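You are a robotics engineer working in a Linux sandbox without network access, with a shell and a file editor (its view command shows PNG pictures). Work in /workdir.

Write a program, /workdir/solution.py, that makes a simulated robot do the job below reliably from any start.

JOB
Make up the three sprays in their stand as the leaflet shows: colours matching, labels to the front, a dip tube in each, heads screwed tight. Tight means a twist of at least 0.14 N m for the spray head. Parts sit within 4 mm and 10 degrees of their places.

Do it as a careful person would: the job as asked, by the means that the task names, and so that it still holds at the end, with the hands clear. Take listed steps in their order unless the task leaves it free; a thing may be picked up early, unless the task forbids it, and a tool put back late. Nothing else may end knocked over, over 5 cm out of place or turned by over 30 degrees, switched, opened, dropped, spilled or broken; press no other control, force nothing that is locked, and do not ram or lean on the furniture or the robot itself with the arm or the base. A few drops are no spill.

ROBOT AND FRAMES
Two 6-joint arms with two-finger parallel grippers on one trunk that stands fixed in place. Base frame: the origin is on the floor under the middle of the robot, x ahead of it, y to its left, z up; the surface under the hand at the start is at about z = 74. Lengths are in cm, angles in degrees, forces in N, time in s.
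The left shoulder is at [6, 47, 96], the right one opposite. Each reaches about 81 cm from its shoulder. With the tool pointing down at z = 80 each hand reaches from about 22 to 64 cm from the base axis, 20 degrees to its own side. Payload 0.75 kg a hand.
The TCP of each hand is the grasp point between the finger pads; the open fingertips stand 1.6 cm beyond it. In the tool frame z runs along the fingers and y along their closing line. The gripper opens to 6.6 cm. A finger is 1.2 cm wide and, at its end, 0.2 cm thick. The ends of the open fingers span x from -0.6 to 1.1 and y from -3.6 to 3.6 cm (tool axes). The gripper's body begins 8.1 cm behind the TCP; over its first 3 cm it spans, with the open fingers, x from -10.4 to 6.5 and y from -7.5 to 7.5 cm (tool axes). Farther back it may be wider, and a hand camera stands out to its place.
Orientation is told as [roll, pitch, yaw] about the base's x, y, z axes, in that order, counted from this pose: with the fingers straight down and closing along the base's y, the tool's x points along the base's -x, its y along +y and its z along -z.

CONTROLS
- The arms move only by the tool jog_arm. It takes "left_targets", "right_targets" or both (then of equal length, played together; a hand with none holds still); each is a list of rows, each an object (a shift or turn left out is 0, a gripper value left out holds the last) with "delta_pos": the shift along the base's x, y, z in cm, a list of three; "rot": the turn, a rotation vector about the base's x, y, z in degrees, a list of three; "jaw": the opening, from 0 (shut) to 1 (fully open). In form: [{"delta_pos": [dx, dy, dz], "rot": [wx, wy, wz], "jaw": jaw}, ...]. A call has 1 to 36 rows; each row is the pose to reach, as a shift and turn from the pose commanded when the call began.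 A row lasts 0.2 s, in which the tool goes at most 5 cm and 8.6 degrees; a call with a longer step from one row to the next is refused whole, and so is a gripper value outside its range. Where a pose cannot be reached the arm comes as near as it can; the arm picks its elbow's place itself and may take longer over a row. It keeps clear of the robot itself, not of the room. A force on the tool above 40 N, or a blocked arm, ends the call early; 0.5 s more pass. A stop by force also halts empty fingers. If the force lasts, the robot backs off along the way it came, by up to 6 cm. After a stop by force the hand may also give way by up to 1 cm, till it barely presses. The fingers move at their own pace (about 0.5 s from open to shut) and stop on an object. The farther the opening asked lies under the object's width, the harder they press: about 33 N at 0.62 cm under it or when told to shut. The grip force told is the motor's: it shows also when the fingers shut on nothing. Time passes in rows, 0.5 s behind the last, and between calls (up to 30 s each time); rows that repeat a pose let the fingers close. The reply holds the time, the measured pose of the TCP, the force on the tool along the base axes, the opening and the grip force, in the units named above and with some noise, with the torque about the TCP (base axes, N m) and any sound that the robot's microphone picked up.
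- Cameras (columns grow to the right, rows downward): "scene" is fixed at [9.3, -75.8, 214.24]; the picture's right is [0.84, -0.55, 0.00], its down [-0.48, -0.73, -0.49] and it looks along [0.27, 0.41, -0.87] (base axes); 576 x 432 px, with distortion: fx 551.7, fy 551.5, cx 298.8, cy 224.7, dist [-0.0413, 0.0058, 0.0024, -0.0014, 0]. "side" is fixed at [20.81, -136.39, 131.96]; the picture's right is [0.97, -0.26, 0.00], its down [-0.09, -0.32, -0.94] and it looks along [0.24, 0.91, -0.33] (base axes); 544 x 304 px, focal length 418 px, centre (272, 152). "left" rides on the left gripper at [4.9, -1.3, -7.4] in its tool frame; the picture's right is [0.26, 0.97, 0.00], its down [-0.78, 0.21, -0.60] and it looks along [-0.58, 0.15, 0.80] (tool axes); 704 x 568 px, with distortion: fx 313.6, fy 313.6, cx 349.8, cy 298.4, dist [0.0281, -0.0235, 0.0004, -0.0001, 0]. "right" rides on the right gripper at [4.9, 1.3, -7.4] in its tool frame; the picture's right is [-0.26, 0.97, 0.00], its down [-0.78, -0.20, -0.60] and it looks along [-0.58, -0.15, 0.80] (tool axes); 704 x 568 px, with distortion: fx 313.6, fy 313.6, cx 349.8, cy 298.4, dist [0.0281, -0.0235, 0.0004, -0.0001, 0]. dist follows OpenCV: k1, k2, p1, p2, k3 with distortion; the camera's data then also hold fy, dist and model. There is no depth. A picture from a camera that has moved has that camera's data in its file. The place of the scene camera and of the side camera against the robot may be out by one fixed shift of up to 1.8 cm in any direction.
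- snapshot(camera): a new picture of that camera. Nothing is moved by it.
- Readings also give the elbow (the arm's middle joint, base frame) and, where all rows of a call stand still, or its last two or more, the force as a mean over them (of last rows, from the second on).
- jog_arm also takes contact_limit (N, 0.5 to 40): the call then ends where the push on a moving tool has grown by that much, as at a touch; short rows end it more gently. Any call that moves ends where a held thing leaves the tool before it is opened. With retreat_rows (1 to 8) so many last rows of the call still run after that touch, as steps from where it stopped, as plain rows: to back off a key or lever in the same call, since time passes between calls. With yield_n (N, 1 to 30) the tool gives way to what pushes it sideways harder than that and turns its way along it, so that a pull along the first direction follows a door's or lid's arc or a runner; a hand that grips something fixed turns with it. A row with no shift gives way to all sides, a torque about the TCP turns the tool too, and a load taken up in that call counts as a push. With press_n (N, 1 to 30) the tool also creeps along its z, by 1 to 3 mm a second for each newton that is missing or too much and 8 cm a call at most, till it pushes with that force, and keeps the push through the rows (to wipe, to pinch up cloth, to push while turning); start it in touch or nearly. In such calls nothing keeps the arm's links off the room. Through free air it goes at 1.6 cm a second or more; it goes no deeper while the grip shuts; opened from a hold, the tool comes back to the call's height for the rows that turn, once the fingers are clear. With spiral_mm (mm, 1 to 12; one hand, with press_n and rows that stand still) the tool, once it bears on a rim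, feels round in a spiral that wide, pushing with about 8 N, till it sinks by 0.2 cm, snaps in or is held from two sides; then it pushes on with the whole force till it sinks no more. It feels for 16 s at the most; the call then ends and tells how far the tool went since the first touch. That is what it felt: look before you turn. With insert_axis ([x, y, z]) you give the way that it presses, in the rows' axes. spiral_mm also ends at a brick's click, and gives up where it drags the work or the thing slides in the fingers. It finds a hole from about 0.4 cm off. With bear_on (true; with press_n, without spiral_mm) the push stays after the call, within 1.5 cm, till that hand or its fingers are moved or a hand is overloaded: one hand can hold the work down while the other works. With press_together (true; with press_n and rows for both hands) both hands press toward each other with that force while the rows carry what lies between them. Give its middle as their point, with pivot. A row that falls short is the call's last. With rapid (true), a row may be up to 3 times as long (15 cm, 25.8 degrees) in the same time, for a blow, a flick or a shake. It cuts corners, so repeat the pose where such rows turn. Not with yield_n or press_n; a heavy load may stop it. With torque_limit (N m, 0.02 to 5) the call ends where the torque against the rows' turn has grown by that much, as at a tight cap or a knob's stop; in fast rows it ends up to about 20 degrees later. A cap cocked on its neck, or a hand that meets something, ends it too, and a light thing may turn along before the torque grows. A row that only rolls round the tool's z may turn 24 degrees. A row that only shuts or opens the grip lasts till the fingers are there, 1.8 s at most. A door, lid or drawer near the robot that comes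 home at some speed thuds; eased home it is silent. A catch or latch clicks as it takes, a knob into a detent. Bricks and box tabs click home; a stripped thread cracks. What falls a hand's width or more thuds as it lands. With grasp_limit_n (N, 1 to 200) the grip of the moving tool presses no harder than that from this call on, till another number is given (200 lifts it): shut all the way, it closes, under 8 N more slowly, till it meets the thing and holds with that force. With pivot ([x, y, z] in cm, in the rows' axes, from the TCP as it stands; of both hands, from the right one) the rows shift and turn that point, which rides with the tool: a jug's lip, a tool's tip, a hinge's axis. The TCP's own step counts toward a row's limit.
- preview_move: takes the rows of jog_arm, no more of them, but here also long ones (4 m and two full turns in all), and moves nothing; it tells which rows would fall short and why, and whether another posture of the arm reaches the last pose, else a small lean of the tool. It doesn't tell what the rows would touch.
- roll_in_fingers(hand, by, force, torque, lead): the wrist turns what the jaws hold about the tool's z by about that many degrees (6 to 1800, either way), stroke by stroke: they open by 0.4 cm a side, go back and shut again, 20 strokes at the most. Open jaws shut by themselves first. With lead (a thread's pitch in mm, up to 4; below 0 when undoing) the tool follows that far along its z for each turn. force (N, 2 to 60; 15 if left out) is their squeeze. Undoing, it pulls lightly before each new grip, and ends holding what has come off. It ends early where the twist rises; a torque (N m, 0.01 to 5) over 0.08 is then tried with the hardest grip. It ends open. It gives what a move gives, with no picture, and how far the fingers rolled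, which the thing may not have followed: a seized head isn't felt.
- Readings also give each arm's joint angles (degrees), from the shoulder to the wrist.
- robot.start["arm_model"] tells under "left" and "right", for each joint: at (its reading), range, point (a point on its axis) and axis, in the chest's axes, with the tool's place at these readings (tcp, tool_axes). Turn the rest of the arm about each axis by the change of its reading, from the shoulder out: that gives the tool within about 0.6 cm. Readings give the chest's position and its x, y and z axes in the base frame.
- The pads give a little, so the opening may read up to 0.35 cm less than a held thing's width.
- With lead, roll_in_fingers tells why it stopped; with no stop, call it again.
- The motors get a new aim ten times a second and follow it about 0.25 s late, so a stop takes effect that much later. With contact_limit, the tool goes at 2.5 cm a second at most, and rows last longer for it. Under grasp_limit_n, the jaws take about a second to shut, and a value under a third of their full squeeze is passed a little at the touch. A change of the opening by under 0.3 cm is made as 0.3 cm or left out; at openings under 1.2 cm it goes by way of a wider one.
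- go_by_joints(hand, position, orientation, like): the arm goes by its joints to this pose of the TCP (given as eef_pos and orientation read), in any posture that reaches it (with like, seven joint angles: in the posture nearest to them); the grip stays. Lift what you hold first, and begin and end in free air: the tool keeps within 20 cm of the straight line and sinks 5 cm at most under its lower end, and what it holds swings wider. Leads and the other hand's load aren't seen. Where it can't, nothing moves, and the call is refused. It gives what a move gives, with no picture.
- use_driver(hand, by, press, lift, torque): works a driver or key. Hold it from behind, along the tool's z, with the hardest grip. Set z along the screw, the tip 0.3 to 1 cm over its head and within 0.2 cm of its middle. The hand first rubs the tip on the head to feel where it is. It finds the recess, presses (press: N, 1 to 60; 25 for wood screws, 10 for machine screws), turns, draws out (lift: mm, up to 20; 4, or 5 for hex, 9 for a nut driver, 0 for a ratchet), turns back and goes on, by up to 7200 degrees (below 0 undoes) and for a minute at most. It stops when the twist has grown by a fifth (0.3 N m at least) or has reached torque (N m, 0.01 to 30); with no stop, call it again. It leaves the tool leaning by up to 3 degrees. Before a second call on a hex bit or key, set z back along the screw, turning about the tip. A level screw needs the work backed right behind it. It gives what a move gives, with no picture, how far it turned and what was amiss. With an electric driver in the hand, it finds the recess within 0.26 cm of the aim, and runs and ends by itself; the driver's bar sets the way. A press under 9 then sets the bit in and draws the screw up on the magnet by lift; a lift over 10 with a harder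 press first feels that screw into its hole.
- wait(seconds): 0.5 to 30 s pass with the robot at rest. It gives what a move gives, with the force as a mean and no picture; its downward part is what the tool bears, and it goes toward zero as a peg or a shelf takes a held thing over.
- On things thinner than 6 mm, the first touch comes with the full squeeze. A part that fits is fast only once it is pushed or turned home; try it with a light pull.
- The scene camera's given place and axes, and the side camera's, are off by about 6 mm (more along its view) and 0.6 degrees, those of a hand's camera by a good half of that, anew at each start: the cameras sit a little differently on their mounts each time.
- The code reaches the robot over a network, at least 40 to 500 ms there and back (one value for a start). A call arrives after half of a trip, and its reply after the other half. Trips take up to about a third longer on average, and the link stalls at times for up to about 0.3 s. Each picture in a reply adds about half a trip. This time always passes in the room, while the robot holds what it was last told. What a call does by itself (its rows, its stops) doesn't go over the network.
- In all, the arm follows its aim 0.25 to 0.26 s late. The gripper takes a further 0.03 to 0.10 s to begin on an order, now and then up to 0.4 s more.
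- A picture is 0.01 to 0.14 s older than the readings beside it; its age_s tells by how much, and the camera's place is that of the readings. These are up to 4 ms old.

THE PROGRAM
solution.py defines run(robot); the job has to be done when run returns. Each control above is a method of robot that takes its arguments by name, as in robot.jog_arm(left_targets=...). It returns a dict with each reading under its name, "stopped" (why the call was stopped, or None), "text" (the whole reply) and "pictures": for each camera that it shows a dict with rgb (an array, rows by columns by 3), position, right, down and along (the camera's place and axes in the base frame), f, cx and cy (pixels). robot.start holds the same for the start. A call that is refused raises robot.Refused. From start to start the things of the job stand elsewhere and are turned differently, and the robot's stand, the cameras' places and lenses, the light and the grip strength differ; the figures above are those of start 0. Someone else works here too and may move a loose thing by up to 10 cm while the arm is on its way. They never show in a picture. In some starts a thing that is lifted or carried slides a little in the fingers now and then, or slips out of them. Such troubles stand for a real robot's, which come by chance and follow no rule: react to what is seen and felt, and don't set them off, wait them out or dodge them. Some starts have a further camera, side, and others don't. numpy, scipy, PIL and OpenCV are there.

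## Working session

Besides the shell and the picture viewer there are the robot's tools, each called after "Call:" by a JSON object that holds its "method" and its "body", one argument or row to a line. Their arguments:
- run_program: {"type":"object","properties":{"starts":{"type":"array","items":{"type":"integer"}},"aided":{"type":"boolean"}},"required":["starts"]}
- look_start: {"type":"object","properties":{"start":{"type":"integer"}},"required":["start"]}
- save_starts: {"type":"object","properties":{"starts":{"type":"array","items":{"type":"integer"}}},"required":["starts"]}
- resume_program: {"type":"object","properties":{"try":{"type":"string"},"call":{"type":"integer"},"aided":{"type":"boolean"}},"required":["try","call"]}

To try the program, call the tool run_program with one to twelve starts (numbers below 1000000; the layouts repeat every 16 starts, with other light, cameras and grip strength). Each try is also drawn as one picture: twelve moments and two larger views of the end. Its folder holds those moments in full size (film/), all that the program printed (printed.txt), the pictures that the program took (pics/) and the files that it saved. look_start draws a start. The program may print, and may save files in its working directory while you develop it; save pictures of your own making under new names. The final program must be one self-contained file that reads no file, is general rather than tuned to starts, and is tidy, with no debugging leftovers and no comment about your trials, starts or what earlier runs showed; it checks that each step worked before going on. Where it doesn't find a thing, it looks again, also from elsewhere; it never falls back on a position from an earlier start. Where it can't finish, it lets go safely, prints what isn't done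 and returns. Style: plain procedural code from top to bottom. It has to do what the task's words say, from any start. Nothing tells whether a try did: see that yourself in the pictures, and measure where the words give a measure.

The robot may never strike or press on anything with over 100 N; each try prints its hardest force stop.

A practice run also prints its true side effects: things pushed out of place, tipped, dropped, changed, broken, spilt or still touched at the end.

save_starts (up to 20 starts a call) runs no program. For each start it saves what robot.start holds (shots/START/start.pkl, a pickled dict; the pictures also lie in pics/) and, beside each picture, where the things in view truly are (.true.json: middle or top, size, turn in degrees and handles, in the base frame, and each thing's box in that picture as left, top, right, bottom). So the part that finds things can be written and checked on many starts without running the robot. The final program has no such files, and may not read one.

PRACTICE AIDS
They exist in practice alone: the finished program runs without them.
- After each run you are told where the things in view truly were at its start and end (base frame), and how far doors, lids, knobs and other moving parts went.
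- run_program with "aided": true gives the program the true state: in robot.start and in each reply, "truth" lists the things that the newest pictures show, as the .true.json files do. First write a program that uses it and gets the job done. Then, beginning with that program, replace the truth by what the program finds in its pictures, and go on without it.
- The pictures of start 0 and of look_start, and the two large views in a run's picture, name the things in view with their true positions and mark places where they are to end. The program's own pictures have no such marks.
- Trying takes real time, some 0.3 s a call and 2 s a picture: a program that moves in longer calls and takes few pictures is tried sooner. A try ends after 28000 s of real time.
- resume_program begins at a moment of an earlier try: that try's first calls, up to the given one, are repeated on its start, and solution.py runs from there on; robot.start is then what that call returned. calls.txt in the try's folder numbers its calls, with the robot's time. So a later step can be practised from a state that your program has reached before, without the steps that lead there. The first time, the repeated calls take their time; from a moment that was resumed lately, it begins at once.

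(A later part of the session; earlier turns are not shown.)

```bash
cd /workdir && cat src/p8_job.py && cat dev/aid.py && cat dev/stage.py
```

```text
# ---------------------------------------------------------------- drawing the stand closer
# The heads are screwed on from straight above by the right hand, and the tubes come from the left one,
# so every pocket has to be within the right hand's reach and one of them within the left hand's too.

# Places on the table are complex numbers here: the stand is its middle and the direction from blue to pink.

POCKETS = np.array([-PITCH, 0, PITCH])
FOOTPRINT = np.r_[np.linspace(-15.8, 15.8, 10) - 4j, np.linspace(-15.8, 15.8, 10) + 4j, -15.8, 15.8]
WAYS = np.exp(1j * np.radians(np.arange(0, 360, 15)))
LENGTHS = np.arange(0, 25, 2.0)


def stand_place():
    return flat(world("stand")[:3, 3]), flat(world("stand")[:3, 0])


def stand_poses(middles, alongs):
    poses = turn(2, np.angle(alongs, deg=True))
    poses[..., :3, 3] = np.stack([middles.real, middles.imag, np.full(middles.shape, TABLE)], -1)
    return poses


def overreach(middles, alongs):
    """By how much a stand lies beyond easy reach."""
    left, right = (abs(np.multiply.outer(POCKETS, alongs) + middles - flat(SHOULDER[hand])) for hand in HANDS)
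    return np.max([right.max(0) - 53.5, 28 - right.min(0), left.min(0) - 56], 0).clip(0)


def pulls(middles, alongs, free):
    """Where stands go when pulled by a pocket, by stand, pocket, way and length, and whether they stay on the bare table.

    Pulled at an end, a stand trails behind the hand like a cart; pulled in the middle, it keeps its direction."""
    pockets = POCKETS[:, None, None]
    along, trail = alongs[:, None, None] + 0 * pockets[..., 0] * WAYS, []
    for _ in LENGTHS:
        trail.append(along)
        for _ in range(2):
            along = along + np.sign(pockets[..., 0]) * WAYS / 21
            along = along / abs(along)
    trail = np.stack(trail, -1)
    hitches = middles[:, None, None, None] + pockets * trail[..., :1] + WAYS[:, None] * LENGTHS
    points = (hitches - pockets * trail)[..., None] + trail[..., None] * FOOTPRINT - flat(CELLS[0])
    spare = ndimage.map_coordinates(free, [points.real, points.imag], order=1)
    good = (spare >= np.minimum(spare[..., :1, :] - 0.4 + 0.1 * LENGTHS[:, None], 1.5)).all(-1)
    good &= (np.sign(pockets) * WAYS[:, None] / trail).real > -0.3
    return hitches - pockets * trail, trail, hitches, np.logical_and.accumulate(good, -1)


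def pull_grips(pocket):
    return shift(POCKETS[pocket]) @ grips("stand")[HOLDS["stand"]["fits"]]


def pull_efforts(poses, good):
    """The cost of the pulls of one stand, by pocket, way, length, hand and grip."""
    costs = np.full((*good.shape, 2, 22), np.inf)
    for pocket, side in itertools.product(range(3), range(2)):
        options, hand = pull_grips(pocket), HANDS[side]
        fit_to_begin = np.isfinite(effort(hand, poses[pocket, 0, 0] @ options, 0, []))
        chosen = good[pocket, :, :, None] & fit_to_begin
        tools = (poses[pocket, :, :, None] @ options)[chosen]
        costs[pocket, :, :, side][chosen] = effort(hand, tools, 0, ["stand"]) + 3 * ramp(np.nan_to_num(posture(hand, tools)[:, 2]), 70, 30)
    return np.maximum.accumulate(costs, 2) + np.tile(TILTS[:11] / 30, 2) ** 2


def plan_pull():
    """The first of up to three pulls that bring the stand within reach, and the overreach that is left after all."""
    balls = np.vstack([apply(world(name), nodes[name]["balls"][:, :3]) for name in things() if "stand" not in lineage(name)] + [[0, 0, 99]])
    from_things = cdist(CELLS[:, :2], balls[::3, :2]).min(1).reshape(CHART_SIZE)
    free = np.minimum(state["free"], from_things - 1)
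    middles, alongs = (np.array([number]) for number in stand_place())
    spent, firsts, best = np.zeros(1), None, (4 * overreach(middles, alongs)[0], None, middles[0], alongs[0])
    for _ in range(3):
        middles, alongs, hitches, good = pulls(middles, alongs, free)
        if firsts is None:
            poses = stand_poses(middles[0], alongs[0])
            efforts = pull_efforts(poses, good[0])
            costs, firsts = efforts.min((-1, -2))[None], np.arange(good.size)
        else:
            far = np.min([np.maximum.accumulate(abs(hitches - flat(SHOULDER[hand])), -1) for hand in HANDS], 0)
            near = np.minimum.accumulate(from_things[cells_at(np.stack([hitches.real, hitches.imag], -1))], -1)
            costs = np.where(good & (far < 64), 1 + 5 * ramp(far, 52, 64) + 4 * ramp(near, 12, 5), np.inf)
            firsts = np.repeat(firsts, good[0].size)
        costs = costs + spent[:, None, None, None] + 3 + LENGTHS * np.array([0.12, 0.25, 0.12])[:, None, None]
        kept = (np.isfinite(costs) & (LENGTHS > 2)).ravel()
        if not kept.any():
            break
        middles, alongs, spent, firsts = (values.ravel()[kept] for values in (middles, alongs, costs, firsts))
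        beyond = overreach(middles, alongs)
        k = (spent + 4 * beyond).argmin()
        if spent[k] + 4 * beyond[k] < best[0]:
            best = spent[k] + 4 * beyond[k], firsts[k], middles[k], alongs[k]
        order = np.argsort(spent + 0.5 * beyond)
        rounded = np.rint([middles.real / 2.5, middles.imag / 2.5, np.angle(alongs, deg=True) / 10])[:, order]
        order = order[np.sort(np.unique(rounded, axis=1, return_index=True)[1])[:200]]
        middles, alongs, spent, firsts = middles[order], alongs[order], spent[order], firsts[order]
    plan = {"cost": best[0], "left": overreach(*best[2:]), "end": best[2:], "path": None}
    if best[1] is not None:
        pocket, way, length = np.unravel_index(best[1], poses.shape[:3])
        side, grip = divmod(efforts[pocket, way, length].argmin(), 22)
        plan.update(hand=HANDS[side], grip=pull_grips(pocket)[grip], pocket=pocket, path=poses[pocket, way, :length + 1])
    return plan


def pull(hand, grip, pocket, path):
    """Draw the stand along a path by one of its pockets; the soft arm trails, so it aims ahead by what it falls short."""
    grasp(hand, "stand", "stand", grip)
    hitch, in_hand = np.array([POCKETS[pocket], 0, 0, 1]), inv(world(hand)) @ world("stand")
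    tools, lead = path @ inv(path[0]) @ world(hand), np.zeros(3)
    for poses in [tools[1:]] + [tools[-1:]] * 3:
        stop = follow(hand, shift(*lead) @ poses, 0.7, touch=True)
        short = (tools[-1] - world(hand))[:3, 3] * (1, 1, 0)
        note("pulled", short, state["reading"][hand + "_ft_force"], finger_gap(hand), stop)
        lead += short
        if stop or norm(short) < 0.8 or norm(lead) > 6 or not is_holding(hand, "stand"):
            break
    reached = world(hand) @ in_hand @ hitch
    pose = path[norm(path @ hitch - reached, axis=1).argmin()]
    relax(hand)
    set_fingers(hand, OPEN)
    reset_node("stand", None, shift(*(reached - pose @ hitch)[:2]) @ pose, np.zeros(6))
    unsettle("stand", world("stand") @ shift(POCKETS[pocket]), (0.1, 0.1, 4, 1.2, 0.4, 0.03))
    draw_back(hand)
    go_and_see([hand], apply(world("stand"), (0, 0, 2)), range(0, 360, 30), (50, 65), ["stand"])
    if not seen(look(hand), "stand"):
        raise Trouble("the stand is not where it was pulled to")


def draw_stand_closer():
    """Make one pull, or clear a bottle out of the stand's way. Returns whether anything could be done."""
    plan = plan_pull()
    if in_hand():
        return plan["path"] is not None and set_aside(in_hand()[0])
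    loose = [name for name in things("bottle") if not nodes[name]["parent"]]
    loose.sort(key=lambda name: abs(flat(middle(name)) - stand_place()[0]))
    for names in [[name] for name in loose] + [loose] if plan["left"] > 1 else []:
        memory = remember()
        for name in names:
            nodes[name]["found"] = False
        without = plan_pull()
        recall(memory)
        if without["cost"] < plan["cost"] - 5 and without["path"] is not None:
            poses = np.array([*without["path"], stand_poses(*without["end"])])
            swept = flat(poses[:, None, :3, 3]) + flat(poses[:, None, :3, 0]) * FOOTPRINT
            leg = plan_aside(names[0], swept.ravel())
            if leg[0] < LAST_RESORT:
                carry(names[0], leg)
                return True
    if plan["path"] is not None:
        note("pull", plan["hand"], plan["pocket"], len(plan["path"]), plan["path"][0][:2, 3], "to", plan["path"][-1][:2, 3],
             "yaw %.0f cost %.1f left %.1f tilt %.0f" % (heading(plan["path"][-1][:3, 0]), plan["cost"], plan["left"], lean(-plan["grip"][:3, 2])))
        pull(plan["hand"], plan["grip"], plan["pocket"], plan["path"])
    return plan["path"] is not None


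# ---------------------------------------------------------------- the job

def read_front(name):
    """Look at a face of a bottle or of the stand until it is clear which one is its front."""
    for _ in range(3):
        if abs(nodes[name]["front"]) < 0.5 and nodes[name]["parent"] not in HANDS:
            pose = world(name)
            upright = lean(pose[:3, 2]) < 45
            bearings = heading(pose[:3, 1]) + np.add.outer((0, 180), (-35, -18, 0, 18, 35)).ravel() + state["chance"].uniform(-8, 8)
            hand = go_and_see(HANDS, apply(pose, (0, 0, 6)), bearings, (25, 35, 45) if upright else (55, 70), family(name))
            if hand and missed(look(hand), name):
                raise Trouble("the %s is not where it was" % name)
    if nodes[name]["front"] < 0:
        flip(name)


def in_hand():
    return [held(hand) for hand in HANDS if held(hand)]


def set_aside(name):
    """Stand a held thing on the table. Returns whether there was a place for it."""
    leg = plan_aside(name, stand_place()[0] + stand_place()[1] * FOOTPRINT)
    if np.isfinite(leg[0]):
        carry(name, leg)
    return np.isfinite(leg[0])


def bottle_is_set(name):
    return name in things() and nodes[name]["parent"] == "stand" and (nodes[name]["pose"][0, 0] * nodes[name]["front"] >= 0 or has_tube(name))


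def has_tube(bottle):
    return any(nodes[name]["parent"] == bottle for name in things("tube"))


def head_is_set(name):
    """Whether a head is on its thread, or sits on its bottle turned as it has to be when the screwing begins."""
    node = nodes[name]
    return node["parent"] == node["colour"] + " bottle" and (node["turned"] != 0 or abs(difference(HEAD_START, node["pose"])[2]) < 5)


def open_moves():
    """The things that may be put into a seat now, with these seats: bottles, then tubes, then heads, from the right."""
    bottles = sorted(things("bottle"), key=lambda name: -norm(apply(world("stand"), seats(name)[0][1][:3, 3]) - SHOULDER["left"]))
    moves = [(name, *seats(name)[0]) for name in bottles if not bottle_is_set(name)]
    for k, bottle in enumerate(bottles):
        if not moves and not has_tube(bottle):
            moves = [(name, bottle, TUBE_SEAT) for name in things("tube") if nodes[name]["parent"] not in bottles[:k]]
    heads = [(nodes[bottle]["colour"] + " head", bottle, HEAD_START) for bottle in bottles]
    return moves or [move for move in heads if not (head_is_set(move[0]) and nodes[move[0]]["tight"])]


def next_step():
    """Do the next thing that the job needs. Returns False when nothing is left."""
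    if lost():
        raise Trouble("the %s is not to be seen" % lost()[0])
    read_front("stand")
    moves = open_moves()
    if not moves:
        return False
    if overreach(*stand_place()) > 2 and draw_stand_closer():
        return True
    moves = [move for move in moves if move[0] in in_hand() or not in_hand()]
    if not moves:
        return set_aside(in_hand()[0])
    legs = {}
    for name, parent, pose in moves:
        kind = nodes[name]["kind"]
        if kind == "head" and head_is_set(name):
            tighten(name)
            return True
        if kind == "bottle":
            read_front(name)
        legs[name] = plan_carry(name, parent, pose)
        if kind != "tube" and legs[name][0] < LAST_RESORT:
            break
    carry(*min(legs.items(), key=lambda item: item[1][0]))
    return True


def get_clear():
    """After trouble: keep what is still held, forget what has slipped, and draw the empty hands back."""
    take_reading(state["robot"].wait(seconds=0.5))
    for hand in HANDS:
        if held(hand) and not is_holding(hand, held(hand)):
            nodes[held(hand)].update(found=False, parent=None)
        if held(hand):
            loosen(held(hand), 4, 0.25)
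            look(hand)
        if not held(hand) and finger_gap(hand) < 6.4:
            set_fingers(hand, OPEN)
        if not held(hand) and world(hand)[2, 3] < 98 and clearance(hand, joints(hand), hand_balls(OPEN), alone=True) < 2.5:
            draw_back(hand)


def put_down(name):
    """Lower a held thing onto a free part of the table, just as it hangs, and let go."""
    hand, balls = nodes[name]["parent"], nodes[name]["balls"]
    foot = (*middle(name)[:2], (apply(world(name), balls[:, :3])[:, 2] - balls[:, 3]).min())
    spots = np.array([spot for _, spot in free_spots(name)]).reshape(-1, 4, 4)
    tools = spots @ inv(shift(*foot)) @ world(hand)
    costs = effort(hand, tools, 3, [name]) + norm((tools - world(hand))[:, :3, 3], axis=1) / 20 + abs(spots[:, 0, 3] - 40) / 4
    if not np.isfinite(costs).any():
        raise Trouble("there is no room to put the %s down" % name)
    travel(hand, shift(z=3) @ tools[costs.argmin()])
    slide(hand, tools[costs.argmin()], 1, touch=True)
    release(hand, name, None)


def not_done():
    faults = []
    for colour in COLOURS:
        bottle, head = colour + " bottle", colour + " head"
        if not bottle_is_set(bottle):
            faults.append("the %s is not in its pocket with its label to the front" % bottle)
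        if not has_tube(bottle):
            faults.append("the %s has no dip tube" % bottle)
        if head not in things() or not head_is_set(head) or not nodes[head]["tight"]:
            faults.append("the %s is not screwed tight" % head)
        elif head_error(head) > 10:
            faults.append("the %s is turned from its place" % head)
    return faults


def work(robot):
    add_thing("stand", "stand")
    for k, colour in enumerate(COLOURS):
        add_thing(colour + " bottle", "bottle", colour)
        add_thing(colour + " head", "head", colour)
        add_thing("dip tube %d" % (k + 1), "tube")
    troubles = (Trouble, robot.Refused, np.linalg.LinAlgError)
    steps = in_a_row = 0
    for _ in range(30):
        try:
            get_clear()
            # A grip with which nothing works is given up.
            if in_a_row in (4, 7) and in_hand():
                put_down(in_hand()[0])
            survey()
            before = steps
            while steps < 80 and next_step():
                steps, in_a_row = steps + 1, 0
                state["setbacks"] /= 2
            if steps == before:
                break
        except troubles as trouble:
            note("TROUBLE", trouble)
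            state["setbacks"] += 1
            in_a_row += 1
            if in_a_row > 10:
                break
    for hand in HANDS:
        try:
            get_clear()
            if held(hand):
                put_down(held(hand))
            park(hand)
        except troubles as trouble:
            note("TROUBLE", trouble)
    faults = not_done()
    print("Not done: " + "; ".join(faults) + "." if faults else "The three sprays are made up.")


# ---- development aids
import pickle, time, traceback, zlib
np.set_printoptions(precision=2, suppress=True, linewidth=200)
LOG=[]; NOTES=[]; CALLS=[]
def P(p,o=(0,0,0)): return shift(*p)@turn(2,o[2])@turn(1,o[1])@turn(0,o[0])@DOWN
def save():
    [pickle.dump(LOG[k:k+150],open('log%d.pkl'%(k//150),'wb')) for k in range(0,len(LOG),150)]; pickle.dump(CALLS,open('calls.pkl','wb')); open('notes.txt','w').write('\n'.join(NOTES)+'\n')
def tpose(t):
    M=shift(t['centre'][0],t['centre'][1],t['foot_top_z'][0])@turn(2,t['yaw'])
    return M@shift(0.83) if t['name']=='spray head' else M
KIND={'spray stand':'stand','refill bottle':'bottle','dip tube':'tube','spray head':'head'}
def note(*a):
    s='c%s t%.0f '%(getattr(state['robot'],'n',0),state['reading']['time_s'])+' '.join(map(str,a)); NOTES.append(s)
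    if a[0]=='TROUBLE': print(s[:150]); NOTES.append(traceback.format_exc(limit=-6))
    if a[0] in('lowered','placed') and state.get('truth'): NOTES.append('        '+terr(a[1]))
    if state.get('echo'): print(s)
def snap_model(): return dict(nodes={n:{k:v for k,v in d.items() if k not in('parts','balls','skin')}|({'tints':np.median(d['tints'],0)[None].repeat(300,0)} if 'tints' in d else {}) for n,d in nodes.items()},cov=state['cov'].copy(),slack=dict(state['slack']),more={k:state[k] for k in('heights','free','setbacks') if k in state})
class Spy:
    """logs the pictures with the model as it stood before each"""
    def __init__(s,robot): s.r=robot; s.start=robot.start; s.Refused=robot.Refused; s.n=0
    def __getattr__(s,k):
        def f(**a):
            r=getattr(s.r,k)(**a); s.n+=1
            if r.get('truth') is not None: state['truth']=r['truth']
            CALLS.append((s.n,k,{q:(v if not q.endswith('targets') else (len(v),v[-1])) for q,v in a.items()},{q:v for q,v in r.items() if q not in('pictures','text','truth')}))
            if 'out of reach' in r['text']: note('REACH',[l[:400] for l in r['text'].split('\n') if 'out of reach' in l])
            if r.get('stopped'): note('STOP',r['stopped'][:150])
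            for l in r['text'].split('\n'):
                if any(w in l for w in('thud','crack','click','heard','sound')): note('SOUND',l[:150])
            if k=='snapshot':
                pic=dict(r['pictures'][a['camera']]); pic['jpg']=cv2.imencode('.jpg',pic.pop('rgb')[...,::-1],[cv2.IMWRITE_JPEG_QUALITY,93,cv2.IMWRITE_JPEG_SAMPLING_FACTOR,cv2.IMWRITE_JPEG_SAMPLING_FACTOR_444])[1]
                f=__import__('sys')._getframe(); tag=[]
                while f and f.f_code.co_name!='run': tag.append(f.f_code.co_name); f=f.f_back
                LOG.append(dict(tag='<'.join(t for t in tag if t not in('f','photograph','look','<listcomp>','work','next_step','go','carry')),cam=a['camera'],pic=pic,read={k:v for k,v in state['reading'].items() if k not in('pictures','arm_model')},truth=r.get('truth'),model=snap_model(),call=s.n))
            return r
        return f
_look=look
def look(h):
    F=_look(h); LOG[-1]['fits']={n:(f['count'],round(float(f['share']),2),round(f['surprise'],1)) for n,f in F.items() if f}
    NOTES.append('   #%d c%d %s %s: '%(len(LOG)-1,LOG[-1]['call'],h[0],LOG[-1]['tag'])+' '.join('%s(%d %.2f %.1f)'%(''.join(w[0] for w in n.split()),*f) for n,f in LOG[-1]['fits'].items()))
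    return F
def go(robot): work(robot)
def run(robot):
    begin(Spy(robot)); t0=time.process_time()
    try: go(state['robot'])
    except Exception as e:
        traceback.print_exc(limit=-4); NOTES.append(traceback.format_exc())
    finally: print('end t%.0f cpu%.0f calls%d pics%d'%(state['reading']['time_s'],time.process_time()-t0,state['robot'].n,len(LOG))); LOG.append(dict(tag='end',cam=None,model=snap_model())); save()
def terr(n):
    T=[t for t in state['truth'] if KIND.get(t['name'])==nodes[n]['kind']]
    if not T: return 'no truth'
    mid={'stand':(0,0,2.1),'bottle':(0,0,7.1),'tube':(0,0,7.2),'head':(-.83,0,3.5)}[nodes[n]['kind']]; c=apply(world(n),mid)
    t=min(T,key=lambda t:norm(c-t['centre'])); return 'true %s y%s t%s z%s | est-true %s y%.1f t%.1f'%(t['centre'],t['yaw'],t['tilt'],t['foot_top_z'],c-t['centre'],wrap(heading(world(n)[:3,0])-t['yaw']),lean(world(n)[:3,2]))


# ---- practice only: lay a tube or head on the table so that the recovery gets exercised
STAGED=[]; GIVEN=set(); SINCE=[0]
_place=place
def stage(hand,name):
    rng=np.random.default_rng(int(state['reading']['time_s']*100)); B=nodes[name]['balls']; tube=nodes[name]['kind']=='tube'
    goal=middle('stand'); here=middle(name)
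    for k in range(4000):
        spot=here+rng.uniform(0,1.1)*(goal-here)+rng.normal(size=3)*7
        if not 28<spot[0]<54: continue
        R=turn(2,rng.uniform(0,360))@(turn(1,rng.choice([-1,1])*rng.uniform(55,75)) if tube else turn(0,rng.choice([-1,1])*rng.uniform(33,45)))@DOWN@nodes[name]['pose']
        Q=apply(R,B[:,:3]); pose=shift(spot[0]-Q[:,0].mean(),spot[1]-Q[:,1].mean(),TABLE-(Q[:,2]-B[:,3]).min())@R
        pose=shift(z=ground(apply(pose,B[:,:3])).max()-TABLE+.5)@pose; Q=apply(pose,B[:,:3]); tool=pose@inv(nodes[name]['pose'])
        if ground(Q).max()>TABLE or room(Q,B[:,3],[name,TABLE])<2 or not effort(hand,tool[None],4,[name])[0]<4: continue
        if not route(hand,posture(hand,shift(z=4)@tool)): continue
        park(OTHER[hand]); travel(hand,shift(z=4)@tool); slide(hand,tool,1,touch=True); release(hand,name,None)
        nodes[name]['found']=False; SINCE[0]=0
        raise Trouble('STAGED %s at %s'%(name,spot[:2]))
def place(hand,name,parent,pose):
    kind=nodes[name]['kind']
    if kind in('tube','head') and name not in STAGED and sum(nodes[n].get('kind')==kind for n in STAGED)<(1 if kind=='tube' else 2) and not any(kind in n for n in GIVEN):
        STAGED.append(name); stage(hand,name)
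    return _place(hand,name,parent,pose)
_survey=survey
def survey():
    SINCE[0]+=1
    if STAGED and SINCE[0]>5:
        for n in STAGED:
            if n not in GIVEN and not nodes[n]['parent']: note('TROUBLE','GIVEN UP',n); GIVEN.add(n); del nodes[n]['kind']; SINCE[0]=0
    _survey()
    for n in STAGED:
        if n in things() and not nodes[n]['parent']: note('placed',n,'surveyed',middle(n),'lean %.0f'%lean(world(n)[:3,2]))
_moves=open_moves
def open_moves(): return [m for m in _moves() if m[0] not in GIVEN]
```

```bash
cd /workdir && cat src/p6s_survey.py src/p6_look.py
```

```text
# ---------------------------------------------------------------- finding things

SURVEY = {"left": ((40, 44, 109, -90), (28, 36, 107, -20), (34, 26, 109, -65), (33, 15, 109, 0)),
          "right": ((34, -55, 104, 90), (27, -42, 106, 10), (30, -28, 108, 35), (34, -15, 109, 20))}
# The ways in which a thing can rest, over the table top, and how far its tilt and height may differ from them.
# The second is flat on its side; those with a tilt of over 10 degrees are for a thing that has fallen against something.
RESTS = {"stand": [(EYE, 0.1, 0.03)],
         "bottle": [(shift(z=0.7), 0.7, 0.4), (shift(z=2) @ turn(0, 90), 3, 0.3), (shift(z=3) @ turn(1, 90), 3, 0.3),
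                    (shift(z=3.8) @ turn(0, 90), 13, 1.3), (shift(z=1.5) @ turn(0, 35), 15, 1.2)],
         "head": [(shift(z=2.2), 0.7, 0.15)] + [(shift(z=z) @ turn(0, side), tilt, tilt / 12) for side in (95, -95)
                                                for z, tilt in ((1.8, 5), (3, 18))] + [(shift(z=0.3), 1, 0.4)],
         "tube": [(shift(z=0.8), 1, 0.1), (shift(z=0.4) @ turn(0, 86), 3, 0.4), (shift(z=1.5) @ turn(0, 70), 15, 1.5)]}


def add_thing(name, kind, colour=None):
    parts = shape_of(kind, colour)
    paint = colour or ("grey" if kind == "stand" else "white")
    add_node(name, None, EYE, np.ones(6), kind=kind, colour=colour, paint=paint, parts=parts, balls=shape_balls(parts),
             skin=shape_skin(parts[:-2 if kind == "tube" else None], paint), found=False, front=0, laid=0, turned=0.0, way=1, tight=False, undone=False)


def filled(view, polygons, margin):
    mask = np.zeros(view["image"].shape[:2], np.uint8)
    for polygon in polygons:
        cv2.fillConvexPoly(mask, np.int32(np.clip(polygon, -20000, 20000)), 1)
    return cv2.dilate(mask, np.ones((2 * margin + 1,) * 2, np.uint8)) > 0


def evidence(view, paint):
    """For each pixel, from 1 where it shows a thing of this paint that is not yet known, to -1 where it shows the table."""
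    like, bare, others = likeness(paint, view["image"]), likeness("table or wood", view["image"]), screens(view)
    if paint == "white":
        red, _, blue = np.moveaxis(view["image"], -1, 0) + 12
        tints = np.uint8(np.clip(128 + 300 * np.log(blue / red), 0, 255))
        like = like * ramp(np.float32(cv2.absdiff(tints, cv2.medianBlur(tints, 71))), 10, 22)
    if paint == "grey":
        top = cv2.findNonZero(cv2.erode(np.uint8(bare > 0.5), np.ones((9, 9), np.uint8)))
        like = like * filled(view, [] if top is None else [cv2.convexHull(top)], 4)
    out = like - (1 - like) * (0.25 + 0.75 * bare)
    out[(filled(view, [polygon for _, _, polygon in others], 4) | view["glare"] & (paint == "white")) & (out < 0)] = 0
    out[filled(view, [polygon for piece, _, polygon in others if paint in (piece["paint"], "white", "grey")], 4)] = 0
    return np.pad(cv2.GaussianBlur(out, (0, 0), 1.5)[1:-1, 1:-1], 1)


def coverage(ballot, skin, poses):
    """The sum of a view's votes under a shape, for each of its poses."""
    lens, camera, votes = ballot
    poses = (inv(camera) @ poses).astype(np.float32)
    points = poses[:, :3, :3] @ np.float32(skin[0].T) + poses[:, :3, 3:]
    depth = np.maximum(points[:, 2], 3)
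    areas = np.maximum(-(poses[:, :3, :3] @ np.float32(skin[1].T) * points).sum(1), 0) / depth ** 3
    columns, rows = (np.clip(points[:, k] / depth * lens[k, k] + lens[k, 2] + 0.5, 0, votes.shape[1 - k] - 1).astype(int) for k in (0, 1))
    return (votes[rows, columns] * areas).sum(1) * lens[0, 0] ** 2


def search(ballots, skin, rest, tried):
    """The pose in the first view, away from places already tried, at which a resting shape gets the most votes, or None."""
    (lens, camera, votes), chance, count = ballots[0], state["chance"], 1500
    rows, columns = np.nonzero(votes > 0.5)
    if len(rows) < 25:
        return None
    rest = shift(*-apply(rest, skin[0].mean(0))[:2], TABLE) @ rest
    pixels = chance.choice(np.c_[columns, rows, np.ones(len(rows))], count)
    rays = pixels @ inv(lens).T @ camera[:3, :3].T
    yaws, anchors = chance.uniform(0, 360, count), apply(rest, chance.choice(skin[0], count))
    hits = camera[:3, 3] + rays * (anchors[:, 2:] - camera[2, 3]) / np.minimum(rays[:, 2:], -0.01)
    guesses = np.c_[(hits - (turn(2, yaws)[:, :3, :3] @ anchors[:, :, None])[:, :, 0])[:, :2], yaws]
    for spread in (1.2, 0.7, 0.4, 0.2, 0):
        guesses = guesses[(abs(guesses[:, :2] - TABLE_MIDDLE) < (22, 66)).all(1) & (abs(flat(guesses)[:, None] - tried) > 3.5).all(1)]
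        if not len(guesses):
            return None
        poses = turn(2, guesses[:, 2]) @ rest
        poses[:, :2, 3] += guesses[:, :2]
        scores = sum(coverage(ballot, skin, poses) for ballot in ballots)
        guesses = np.repeat(guesses[np.argsort(-scores)[:15]], 20, 0)
        guesses += chance.normal(size=guesses.shape) * spread * (1, 1, 15) * (np.arange(len(guesses)) % 20 > 0)[:, None]
    return poses[scores.argmax()] if scores.max() > 20 else None


def support(name, views, reach=36):
    """Track a thing through views. Returns by how many its outline points found outnumber those missed.

    Any straight edge can pass for one side of a tube, so a tube counts only if both its sides are found."""
    balance = 0
    for view in views:
        take_reading(view["reading"])
        result = track(view, name, reach)
        if result:
            worth = ramp(result["weakest"], 0.15, 0.45) if nodes[name]["kind"] == "tube" and not nodes[name]["parent"] else 1
            balance += result["good"] * worth * (result["surprise"] < 6) - result["missed"]
    return balance


def seats(name):
    """The places that a thing is made for and that are free, as the parent and the pose in it."""
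    kind, colour = nodes[name]["kind"], nodes[name]["colour"]
    if kind == "bottle" and "stand" in things():
        return [("stand", shift((COLOURS.index(colour) - 1) * PITCH, 0, POCKET_FLOOR))]
    standing = [bottle for bottle in things("bottle") if nodes[bottle]["parent"] == "stand"]
    if kind == "tube":
        return [(bottle, TUBE_SEAT) for bottle in standing if family(bottle) == [bottle]]
    return [(bottle, shift(z=HEAD_LOOSE)) for bottle in standing if kind == "head" and nodes[bottle]["colour"] == colour]


def guess_places(name, views, ballots, tried):
    """The best guesses at where a thing rests, each as its support in one view, its weight, that view and the model with it."""
    memory, guesses, is_tube = remember(), [], nodes[name]["kind"] == "tube"
    for k, view in enumerate(views):
        for places, (rest, tilt, height) in zip(tried, RESTS[nodes[name]["kind"]]):
            # Much passes for a tube in one view, so all views vote on tubes.
            pose = search(ballots[k:] + ballots[:k] if is_tube else [ballots[k]], nodes[name]["skin"], rest, places)
            if pose is not None:
                reset_node(name, None, pose, np.zeros(6))
                unsettle(name, shift(*middle(name)), (tilt, tilt, 15, 3, 3, height))
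                nodes[name]["found"] = True
                places += [flat(middle(name))] * is_tube
                guesses.append((support(name, [view], 9), 0.6 if tilt > 10 else 1, view, remember()))
                recall(memory)
    return sorted((guess for guess in guesses if guess[0] > 0), key=lambda guess: -guess[0] * guess[1])[:7]


def guess_seats(name):
    """The guesses that a thing is in one of its seats, or a tube in the socket next to another one."""
    memory, guesses, kind = remember(), [], nodes[name]["kind"]
    places = [(parent, pose @ turn(2, yaw), 0.15) for parent, pose in seats(name) for yaw in range(0, 360 if kind == "head" else 1, 30)]
    row = np.array([world(tube)[:3, 3] for tube in things("tube") if in_socket(tube) and kind == "tube"])
    for foot, yaw in itertools.product(row, range(0, 360, 12)):
        pose = shift(*foot) @ turn(2, yaw) @ shift(SOCKET_PITCH)
        if (abs(norm(row - pose[:3, 3], axis=1)[:, None] - (SOCKET_PITCH, 2 * SOCKET_PITCH)).min(1) < 0.7).all():
            places.append((None, pose, 0.5))
    for parent, pose, doubt in places:
        reset_node(name, parent, pose, (1, 1, 10, doubt, doubt, 0.3 if kind == "head" else 0.05))
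        nodes[name]["found"] = True
        guesses.append((0, 1.5, {"hand": "right"}, remember()))
    recall(memory)
    return guesses


def find(name, views):
    """Search views for a thing, and keep the guess that all of them bear out best."""
    nodes[name].update(found=False, front=0)
    before, ballots, best, kind = remember(), [], (25, None), nodes[name]["kind"]
    # A tube that no hand has taken from its socket is sought upright only, at first.
    tried = [[] for _ in RESTS[kind][:1 if kind == "tube" and "hold" not in nodes[name] and state["setbacks"] < 4 else None]]
    for view in views:
        take_reading(view["reading"])
        ballots.append((view["lens"], world(view["camera"]), evidence(view, nodes[name]["paint"])))
    for _ in range(4 if kind == "tube" else 1):
        recall(before)
        for balance, weight, first, memory in guess_places(name, views, ballots, tried) + guess_seats(name):
            recall(memory)
            balance += support(name, sorted((view for view in views if view is not first), key=lambda view: view["hand"] != first["hand"]))
            if balance * weight > best[0]:
                best = balance * weight, remember()
        if best[0] > 50:
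            break
    recall(best[1] or before)
    if nodes[name]["front"] < 0:
        flip(name)


def chart(views):
    """Map where the table is bare, and how high boards and the leaflet stand on it."""
    bare, low, white = np.zeros((3, len(CELLS)), bool)
    for view in views:
        take_reading(view["reading"])
        pixels, shown = locate(view, CELLS)
        image, hidden = cv2.blur(view["image"], (3, 3)), filled(view, [polygon for _, _, polygon in screens(view)], 2)
        shown[shown] = ~hidden[tuple(np.int32(pixels[shown, ::-1].T))]
        for cells, paint in ((bare, "table"), (low, "table or wood"), (white, "white")):
            cells[shown] |= likeness(paint, sample(image, pixels[shown])) > 0.8
    bare, low, white = (cells.reshape(CHART_SIZE) for cells in (bare, low, white))
    bare, low = ndimage.binary_opening(bare, np.ones((2, 2))), ndimage.binary_opening(low, np.ones((3, 3)))
    within = (CELLS[:, 0] > 45).reshape(CHART_SIZE) & (low.sum(0) > 8)
    leaflet = ndimage.binary_opening(ndimage.binary_closing(white & within, np.ones((5, 5))) & ~low, np.ones((4, 4)))
    heights = ndimage.maximum_filter(np.minimum(2.2 * np.cumsum(leaflet, 0), 28), 3)
    for board in patches(ndimage.binary_opening(low & ~bare, np.ones((2, 2)))):
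        heights = np.maximum(heights, 0.8 * board)
    free = next(patches(bare), bare) & (heights == 0)
    state.update(heights=heights, free=ndimage.distance_transform_edt(np.pad(free, 1))[1:-1, 1:-1] - 0.5)


def patches(cells):
    """The large connected patches of cells, the largest first, each filled out to its convex hull."""
    labels = ndimage.label(cells)[0]
    sizes = np.bincount(labels.ravel())[1:]
    for label in np.argsort(-sizes)[:(sizes > 25).sum()] + 1:
        hull = cv2.convexHull(cv2.findNonZero(np.uint8(labels == label)))
        yield cv2.fillConvexPoly(np.zeros(CHART_SIZE, np.uint8), hull, 1) > 0


def take_stock(views):
    """Find the things that are not known, or that the views show to be no longer where they were."""
    for kind in KINDS:
        for name in things(kind):
            if nodes[name]["parent"] not in HANDS:
                memory = remember()
                loosen(name, 2, 0.3)
                if support(name, views) < (-30 if nodes[name]["parent"] else -5):
                    recall(memory)
                    nodes[name]["found"] = False
    # Bottles hide each other, so each is sought once more when the others are known.
    missing = [name for name in lost() if not nodes[name]["found"]]
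    for kind in ("stand", "bottle", "bottle", "head", "tube"):
        for name in missing:
            if nodes[name]["kind"] == kind:
                find(name, views)


def survey():
    """Look over the table; from somewhat other places each time. A hand with a load stays put, unless a thing is lost."""
    resting = [hand for hand in HANDS if held(hand) and not lost()]
    views = [photograph(hand) for hand in resting]
    for hand in [hand for hand in HANDS if hand not in resting]:
        if not resting:
            park(OTHER[hand])
        for place in SURVEY[hand]:
            *place, yaw = place + (variety(4) - variety(4)) * (1.3, 2.2, 0.4, 9)
            pose = shift(*place) @ turn(2, yaw) @ DOWN
            q = posture(hand, pose)
            if leeway(q) > 0 and clearance(hand, q, np.vstack([hand_balls(OPEN)] + carried(hand))) > 1.5 and route(hand, q):
                travel(hand, pose)
                views.append(photograph(hand))
    reading = state["reading"]
    take_stock(views)
    if not resting:
        chart(views)
    take_reading(reading)


# ---------------------------------------------------------------- looking

FIT_FLOOR = np.diag([0.2, 0.2, 0.2, 0.03, 0.03, 0.05]) ** 2


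def in_socket(name):
    return nodes[name]["kind"] == "tube" and not nodes[name]["parent"] and lean(world(name)[:3, 2]) < 10


def track(view, name, reach=36):
    """Fit a thing or a hand in a view and correct the model by it. Returns the fit, or None if it is out of sight."""
    parts = finger_shape(finger_gap(name)) if name in HANDS else nodes[name]["parts"][:-2 if in_socket(name) else None]
    sense = relative_sensitivity(name, view["camera"])
    prior = sense @ state["cov"] @ sense.T + FIT_FLOOR
    result = fit(view, parts, inv(world(view["camera"])) @ world(name), prior, screens(view, [name]), reach)
    if result:
        result["sound"] = result["share"] > 0.55 and result["surprise"] < 6
        if result["sound"]:
            correct(sense, prior, result["step"], result["cov"])
            if nodes[name].get("kind") in ("stand", "bottle"):
                nodes[name]["front"] += front_vote(view, name)
    return result


def unsettle(name, frame, doubt):
    """Allow for a thing to have moved, by a doubt that is given in the axes of frame."""
    spread = adjoint(inv(world(name)) @ frame) * doubt
    state["cov"][nodes[name]["slot"], nodes[name]["slot"]] += spread @ spread.T


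def middle(name):
    return apply(world(name), nodes[name]["skin"][0].mean(0))


def loosen(name, angle, distance):
    """Allow for a thing to have turned and slid in the ways that its place lets it."""
    parent = nodes[name]["parent"]
    if parent in HANDS:
        unsettle(name, world(parent), (0.5, angle, 0.8 if nodes[name]["hold"] == "head" else angle / 2, distance, 0.08, distance))
    elif parent:
        add_doubt(name, (0.3, 0.3, angle * (1.5 if nodes[name]["kind"] == "head" else 0.3), 0.05, 0.05, 0.05))
    else:
        unsettle(name, shift(*middle(name)), (angle / 30, angle / 30, angle, distance, distance, 0.01))


def slips(name):
    """Poses that a thing may have got to unnoticed: the stand slides along itself, a bottle turns, a held thing swings."""
    node = nodes[name]
    moves = {"stand": [shift(x) for x in (2, -2, 4, -4)], "bottle": [turn(2, 25), turn(2, -25)]}.get(node["kind"], [])
    swings = (8, -8, 16, -16, 26, -26, 40, -40, 55, -55, 70, -70) if node["parent"] in HANDS else ()
    return [node["pose"] @ move for move in [EYE] + moves] + [shift(z=1) @ turn(1, angle) @ shift(z=-1) @ node["pose"] for angle in swings]


def is_whole(result):
    return bool(result and result["sound"] and result["weakest"] > 0.15)


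def follow_up(view, name):
    """Track a thing; if its outline is not all there, see whether it fits much better a little farther off."""
    before, poses = remember(), slips(name)
    first = best = track(view, name)
    if not first or is_whole(first) and (name != held(view["hand"]) or first["missed"] < 5):
        return first
    after, bar = remember(), max(1.15 * first["good"] - first["missed"], 0) + 15
    for pose in poses:
        recall(before)
        nodes[name]["pose"] = pose
        loosen(name, 8, 0.5 if nodes[name]["parent"] else 1)
        result = track(view, name)
        if is_whole(result) and not result["patchy"] and result["good"] > 1.1 * first["good"] + 10 and result["good"] - result["missed"] > bar:
            best, after, bar = result, remember(), result["good"] - result["missed"]
    recall(after)
    return best


def colours_at(view, name, points):
    """The colours at points of a thing, in its own axes; NaN where they are out of sight."""
    points = apply(world(name), points)
    pixels, shown = locate(view, points)
    points = apply(inv(world(view["camera"])), points)
    for piece, pose, polygon in screens(view, [name]):
        shown &= (depth_inside(polygon, pixels) < -3) | (entry_depth(piece, pose, points / points[:, 2:]) > points[:, 2])
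    return np.where(shown[:, None], sample(view["image"], pixels), np.nan)


def front_vote(view, name):
    """Above 0 if the view shows that the front of a bottle or of the stand faces -y, below 0 if it faces +y."""
    eye = apply(inv(world(name)), world(view["camera"])[:3, 3]) - (0, 0, 4)
    side, weight = np.sign(eye[1]), ramp(abs(eye[1]) / norm(eye), 0.25, 0.5) * ramp(norm(eye), 90, 40)
    if name == "stand":
        colours = colours_at(view, name, box(np.add.outer((-PITCH, 0, PITCH), (-1.5, 0, 1.5)).ravel(), [2.55 * side], [2.65]))
        votes = np.max([likeness(colour, colours) for colour in COLOURS], 0) - 0.4
    else:
        # The front label has a dark band where the back one is white, and is white where the back one has its bar code.
        shades = colours_at(view, name, box(np.linspace(-1.2, 1.2, 9), [1.87 * side], (4.3, 4.7, 7.9, 8.3))).min(1).reshape(9, 2, 2).mean(2)
        votes = np.clip(np.log((shades[:, 0] + 10) / (shades[:, 1] + 10)) - 0.15, -0.6, 0.6)
    return -side * weight * np.nansum(votes) / 4


def flip(name):
    """Take a thing to stand the other way round."""
    mix = np.eye(len(state["cov"]))
    mix[nodes[name]["slot"], nodes[name]["slot"]] = adjoint(turn(2, 180))
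    state["cov"] = mix @ state["cov"] @ mix.T
    nodes[name].update(pose=nodes[name]["pose"] @ turn(2, 180), front=-nodes[name]["front"])


def photograph(hand):
    take_reading(state["robot"].wait(seconds=0.5))
    view = make_view(hand, state["robot"].snapshot(camera=hand)["pictures"][hand])
    if finger_gap(hand) > 6 and nodes[hand].get("sightings", 0) < 3:
        result = track(view, hand)
        nodes[hand]["sightings"] = nodes[hand].get("sightings", 0) + bool(result and result["sound"])
    return view


def look(hand):
    """Take a picture with a hand's camera and correct the model by all that it shows. Returns the fits."""
    view = photograph(hand)
    return {name: follow_up(view, name) for kind in KINDS for name in things(kind)}


def seen(fits, name):
    return bool(fits[name] and fits[name]["sound"])


def is_there(all_fits, name):
    """Whether some picture shows a thing; for a bottle that they all hide, the stand that holds it will do."""
    hidden = nodes[name]["parent"] == "stand" and not any(missed(fits, name) for fits in all_fits)
    return any(seen(fits, name) or hidden and seen(fits, "stand") for fits in all_fits)


def missed(fits, name):
    return bool(fits[name] and not fits[name]["sound"] and fits[name]["missed"] > 15)


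def viewpoints(hand, point, bearings, slopes, ignore, axis):
    """Tool poses from which the hand's camera has a clear sight of a point, at best along an axis, and the cost of each."""
    bearing, slope, roll = np.repeat(box(bearings, slopes, range(0, 360, 30)), 3, 0).T
    distance = np.resize((21, 28, 36), len(roll))
    cameras = shift(*point) @ turn(2, bearing) @ turn(1, 90 + slope) @ turn(2, roll)
    cameras[:, :3, 3] -= cameras[:, :3, 2] * distance[:, None]
    tools = cameras @ turn(0, -15) @ inv(nodes[hand + " camera"]["pose"])
    postures = posture(hand, tools)
    good = leeway(postures) > 4
    if held(hand) or not good.any():
        return tools, np.full(len(tools), np.inf)
    tools, postures, cameras = tools[good], postures[good], cameras[good]
    free = clearance(hand, postures, hand_balls(OPEN))
    sight = room(point + (cameras[:, None, :3, 3] - point) * np.linspace(0.15, 1, 12)[:, None], 0, [*ignore, TABLE])
    costs = 3 * ramp(free, 6, 2) + 6 * ramp(sight, 2.5, 0) + distance[good] / 5 + norm((postures - joints(hand)) * JOINT_SWEEP, axis=1) / 50
    # Rolled on its side, the camera has its own fingers before upright things.
    costs += 2 * cameras[:, 2, 0] ** 2 - 4 * abs(cameras[:, :3, 2] @ axis) + variety(len(costs))
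    if held(OTHER[hand]) in things("tube"):
        # A tube shows well against the table, but hardly against a wall.
        behind = point + cameras[:, :3, 2] * (TABLE - 3 - point[2]) / cameras[:, 2, 2:3]
        costs += 3 * ramp((abs(behind[:, :2] - TABLE_MIDDLE) - (20, 52)).max(1), -3, 8)
    return tools, np.where(free > 2, costs, np.inf)


def go_and_see(hands, point, bearings, slopes, ignore, axis=(0, 0, 0)):
    """Take the hand that suits best to a viewpoint. Returns that hand, or None if there is no viewpoint."""
    options = []
    for hand in hands:
        tools, costs = viewpoints(hand, point, bearings, slopes, ignore, axis)
        options += [(costs[k], hand, tools[k]) for k in np.argsort(costs)[:3] if np.isfinite(costs[k])]
    for _, hand, tool in sorted(options, key=lambda option: option[0]):
        postures = route(hand, posture(hand, tool))
        if postures and not jog(hand, postures, gap=OPEN):
            return hand
    return None
```

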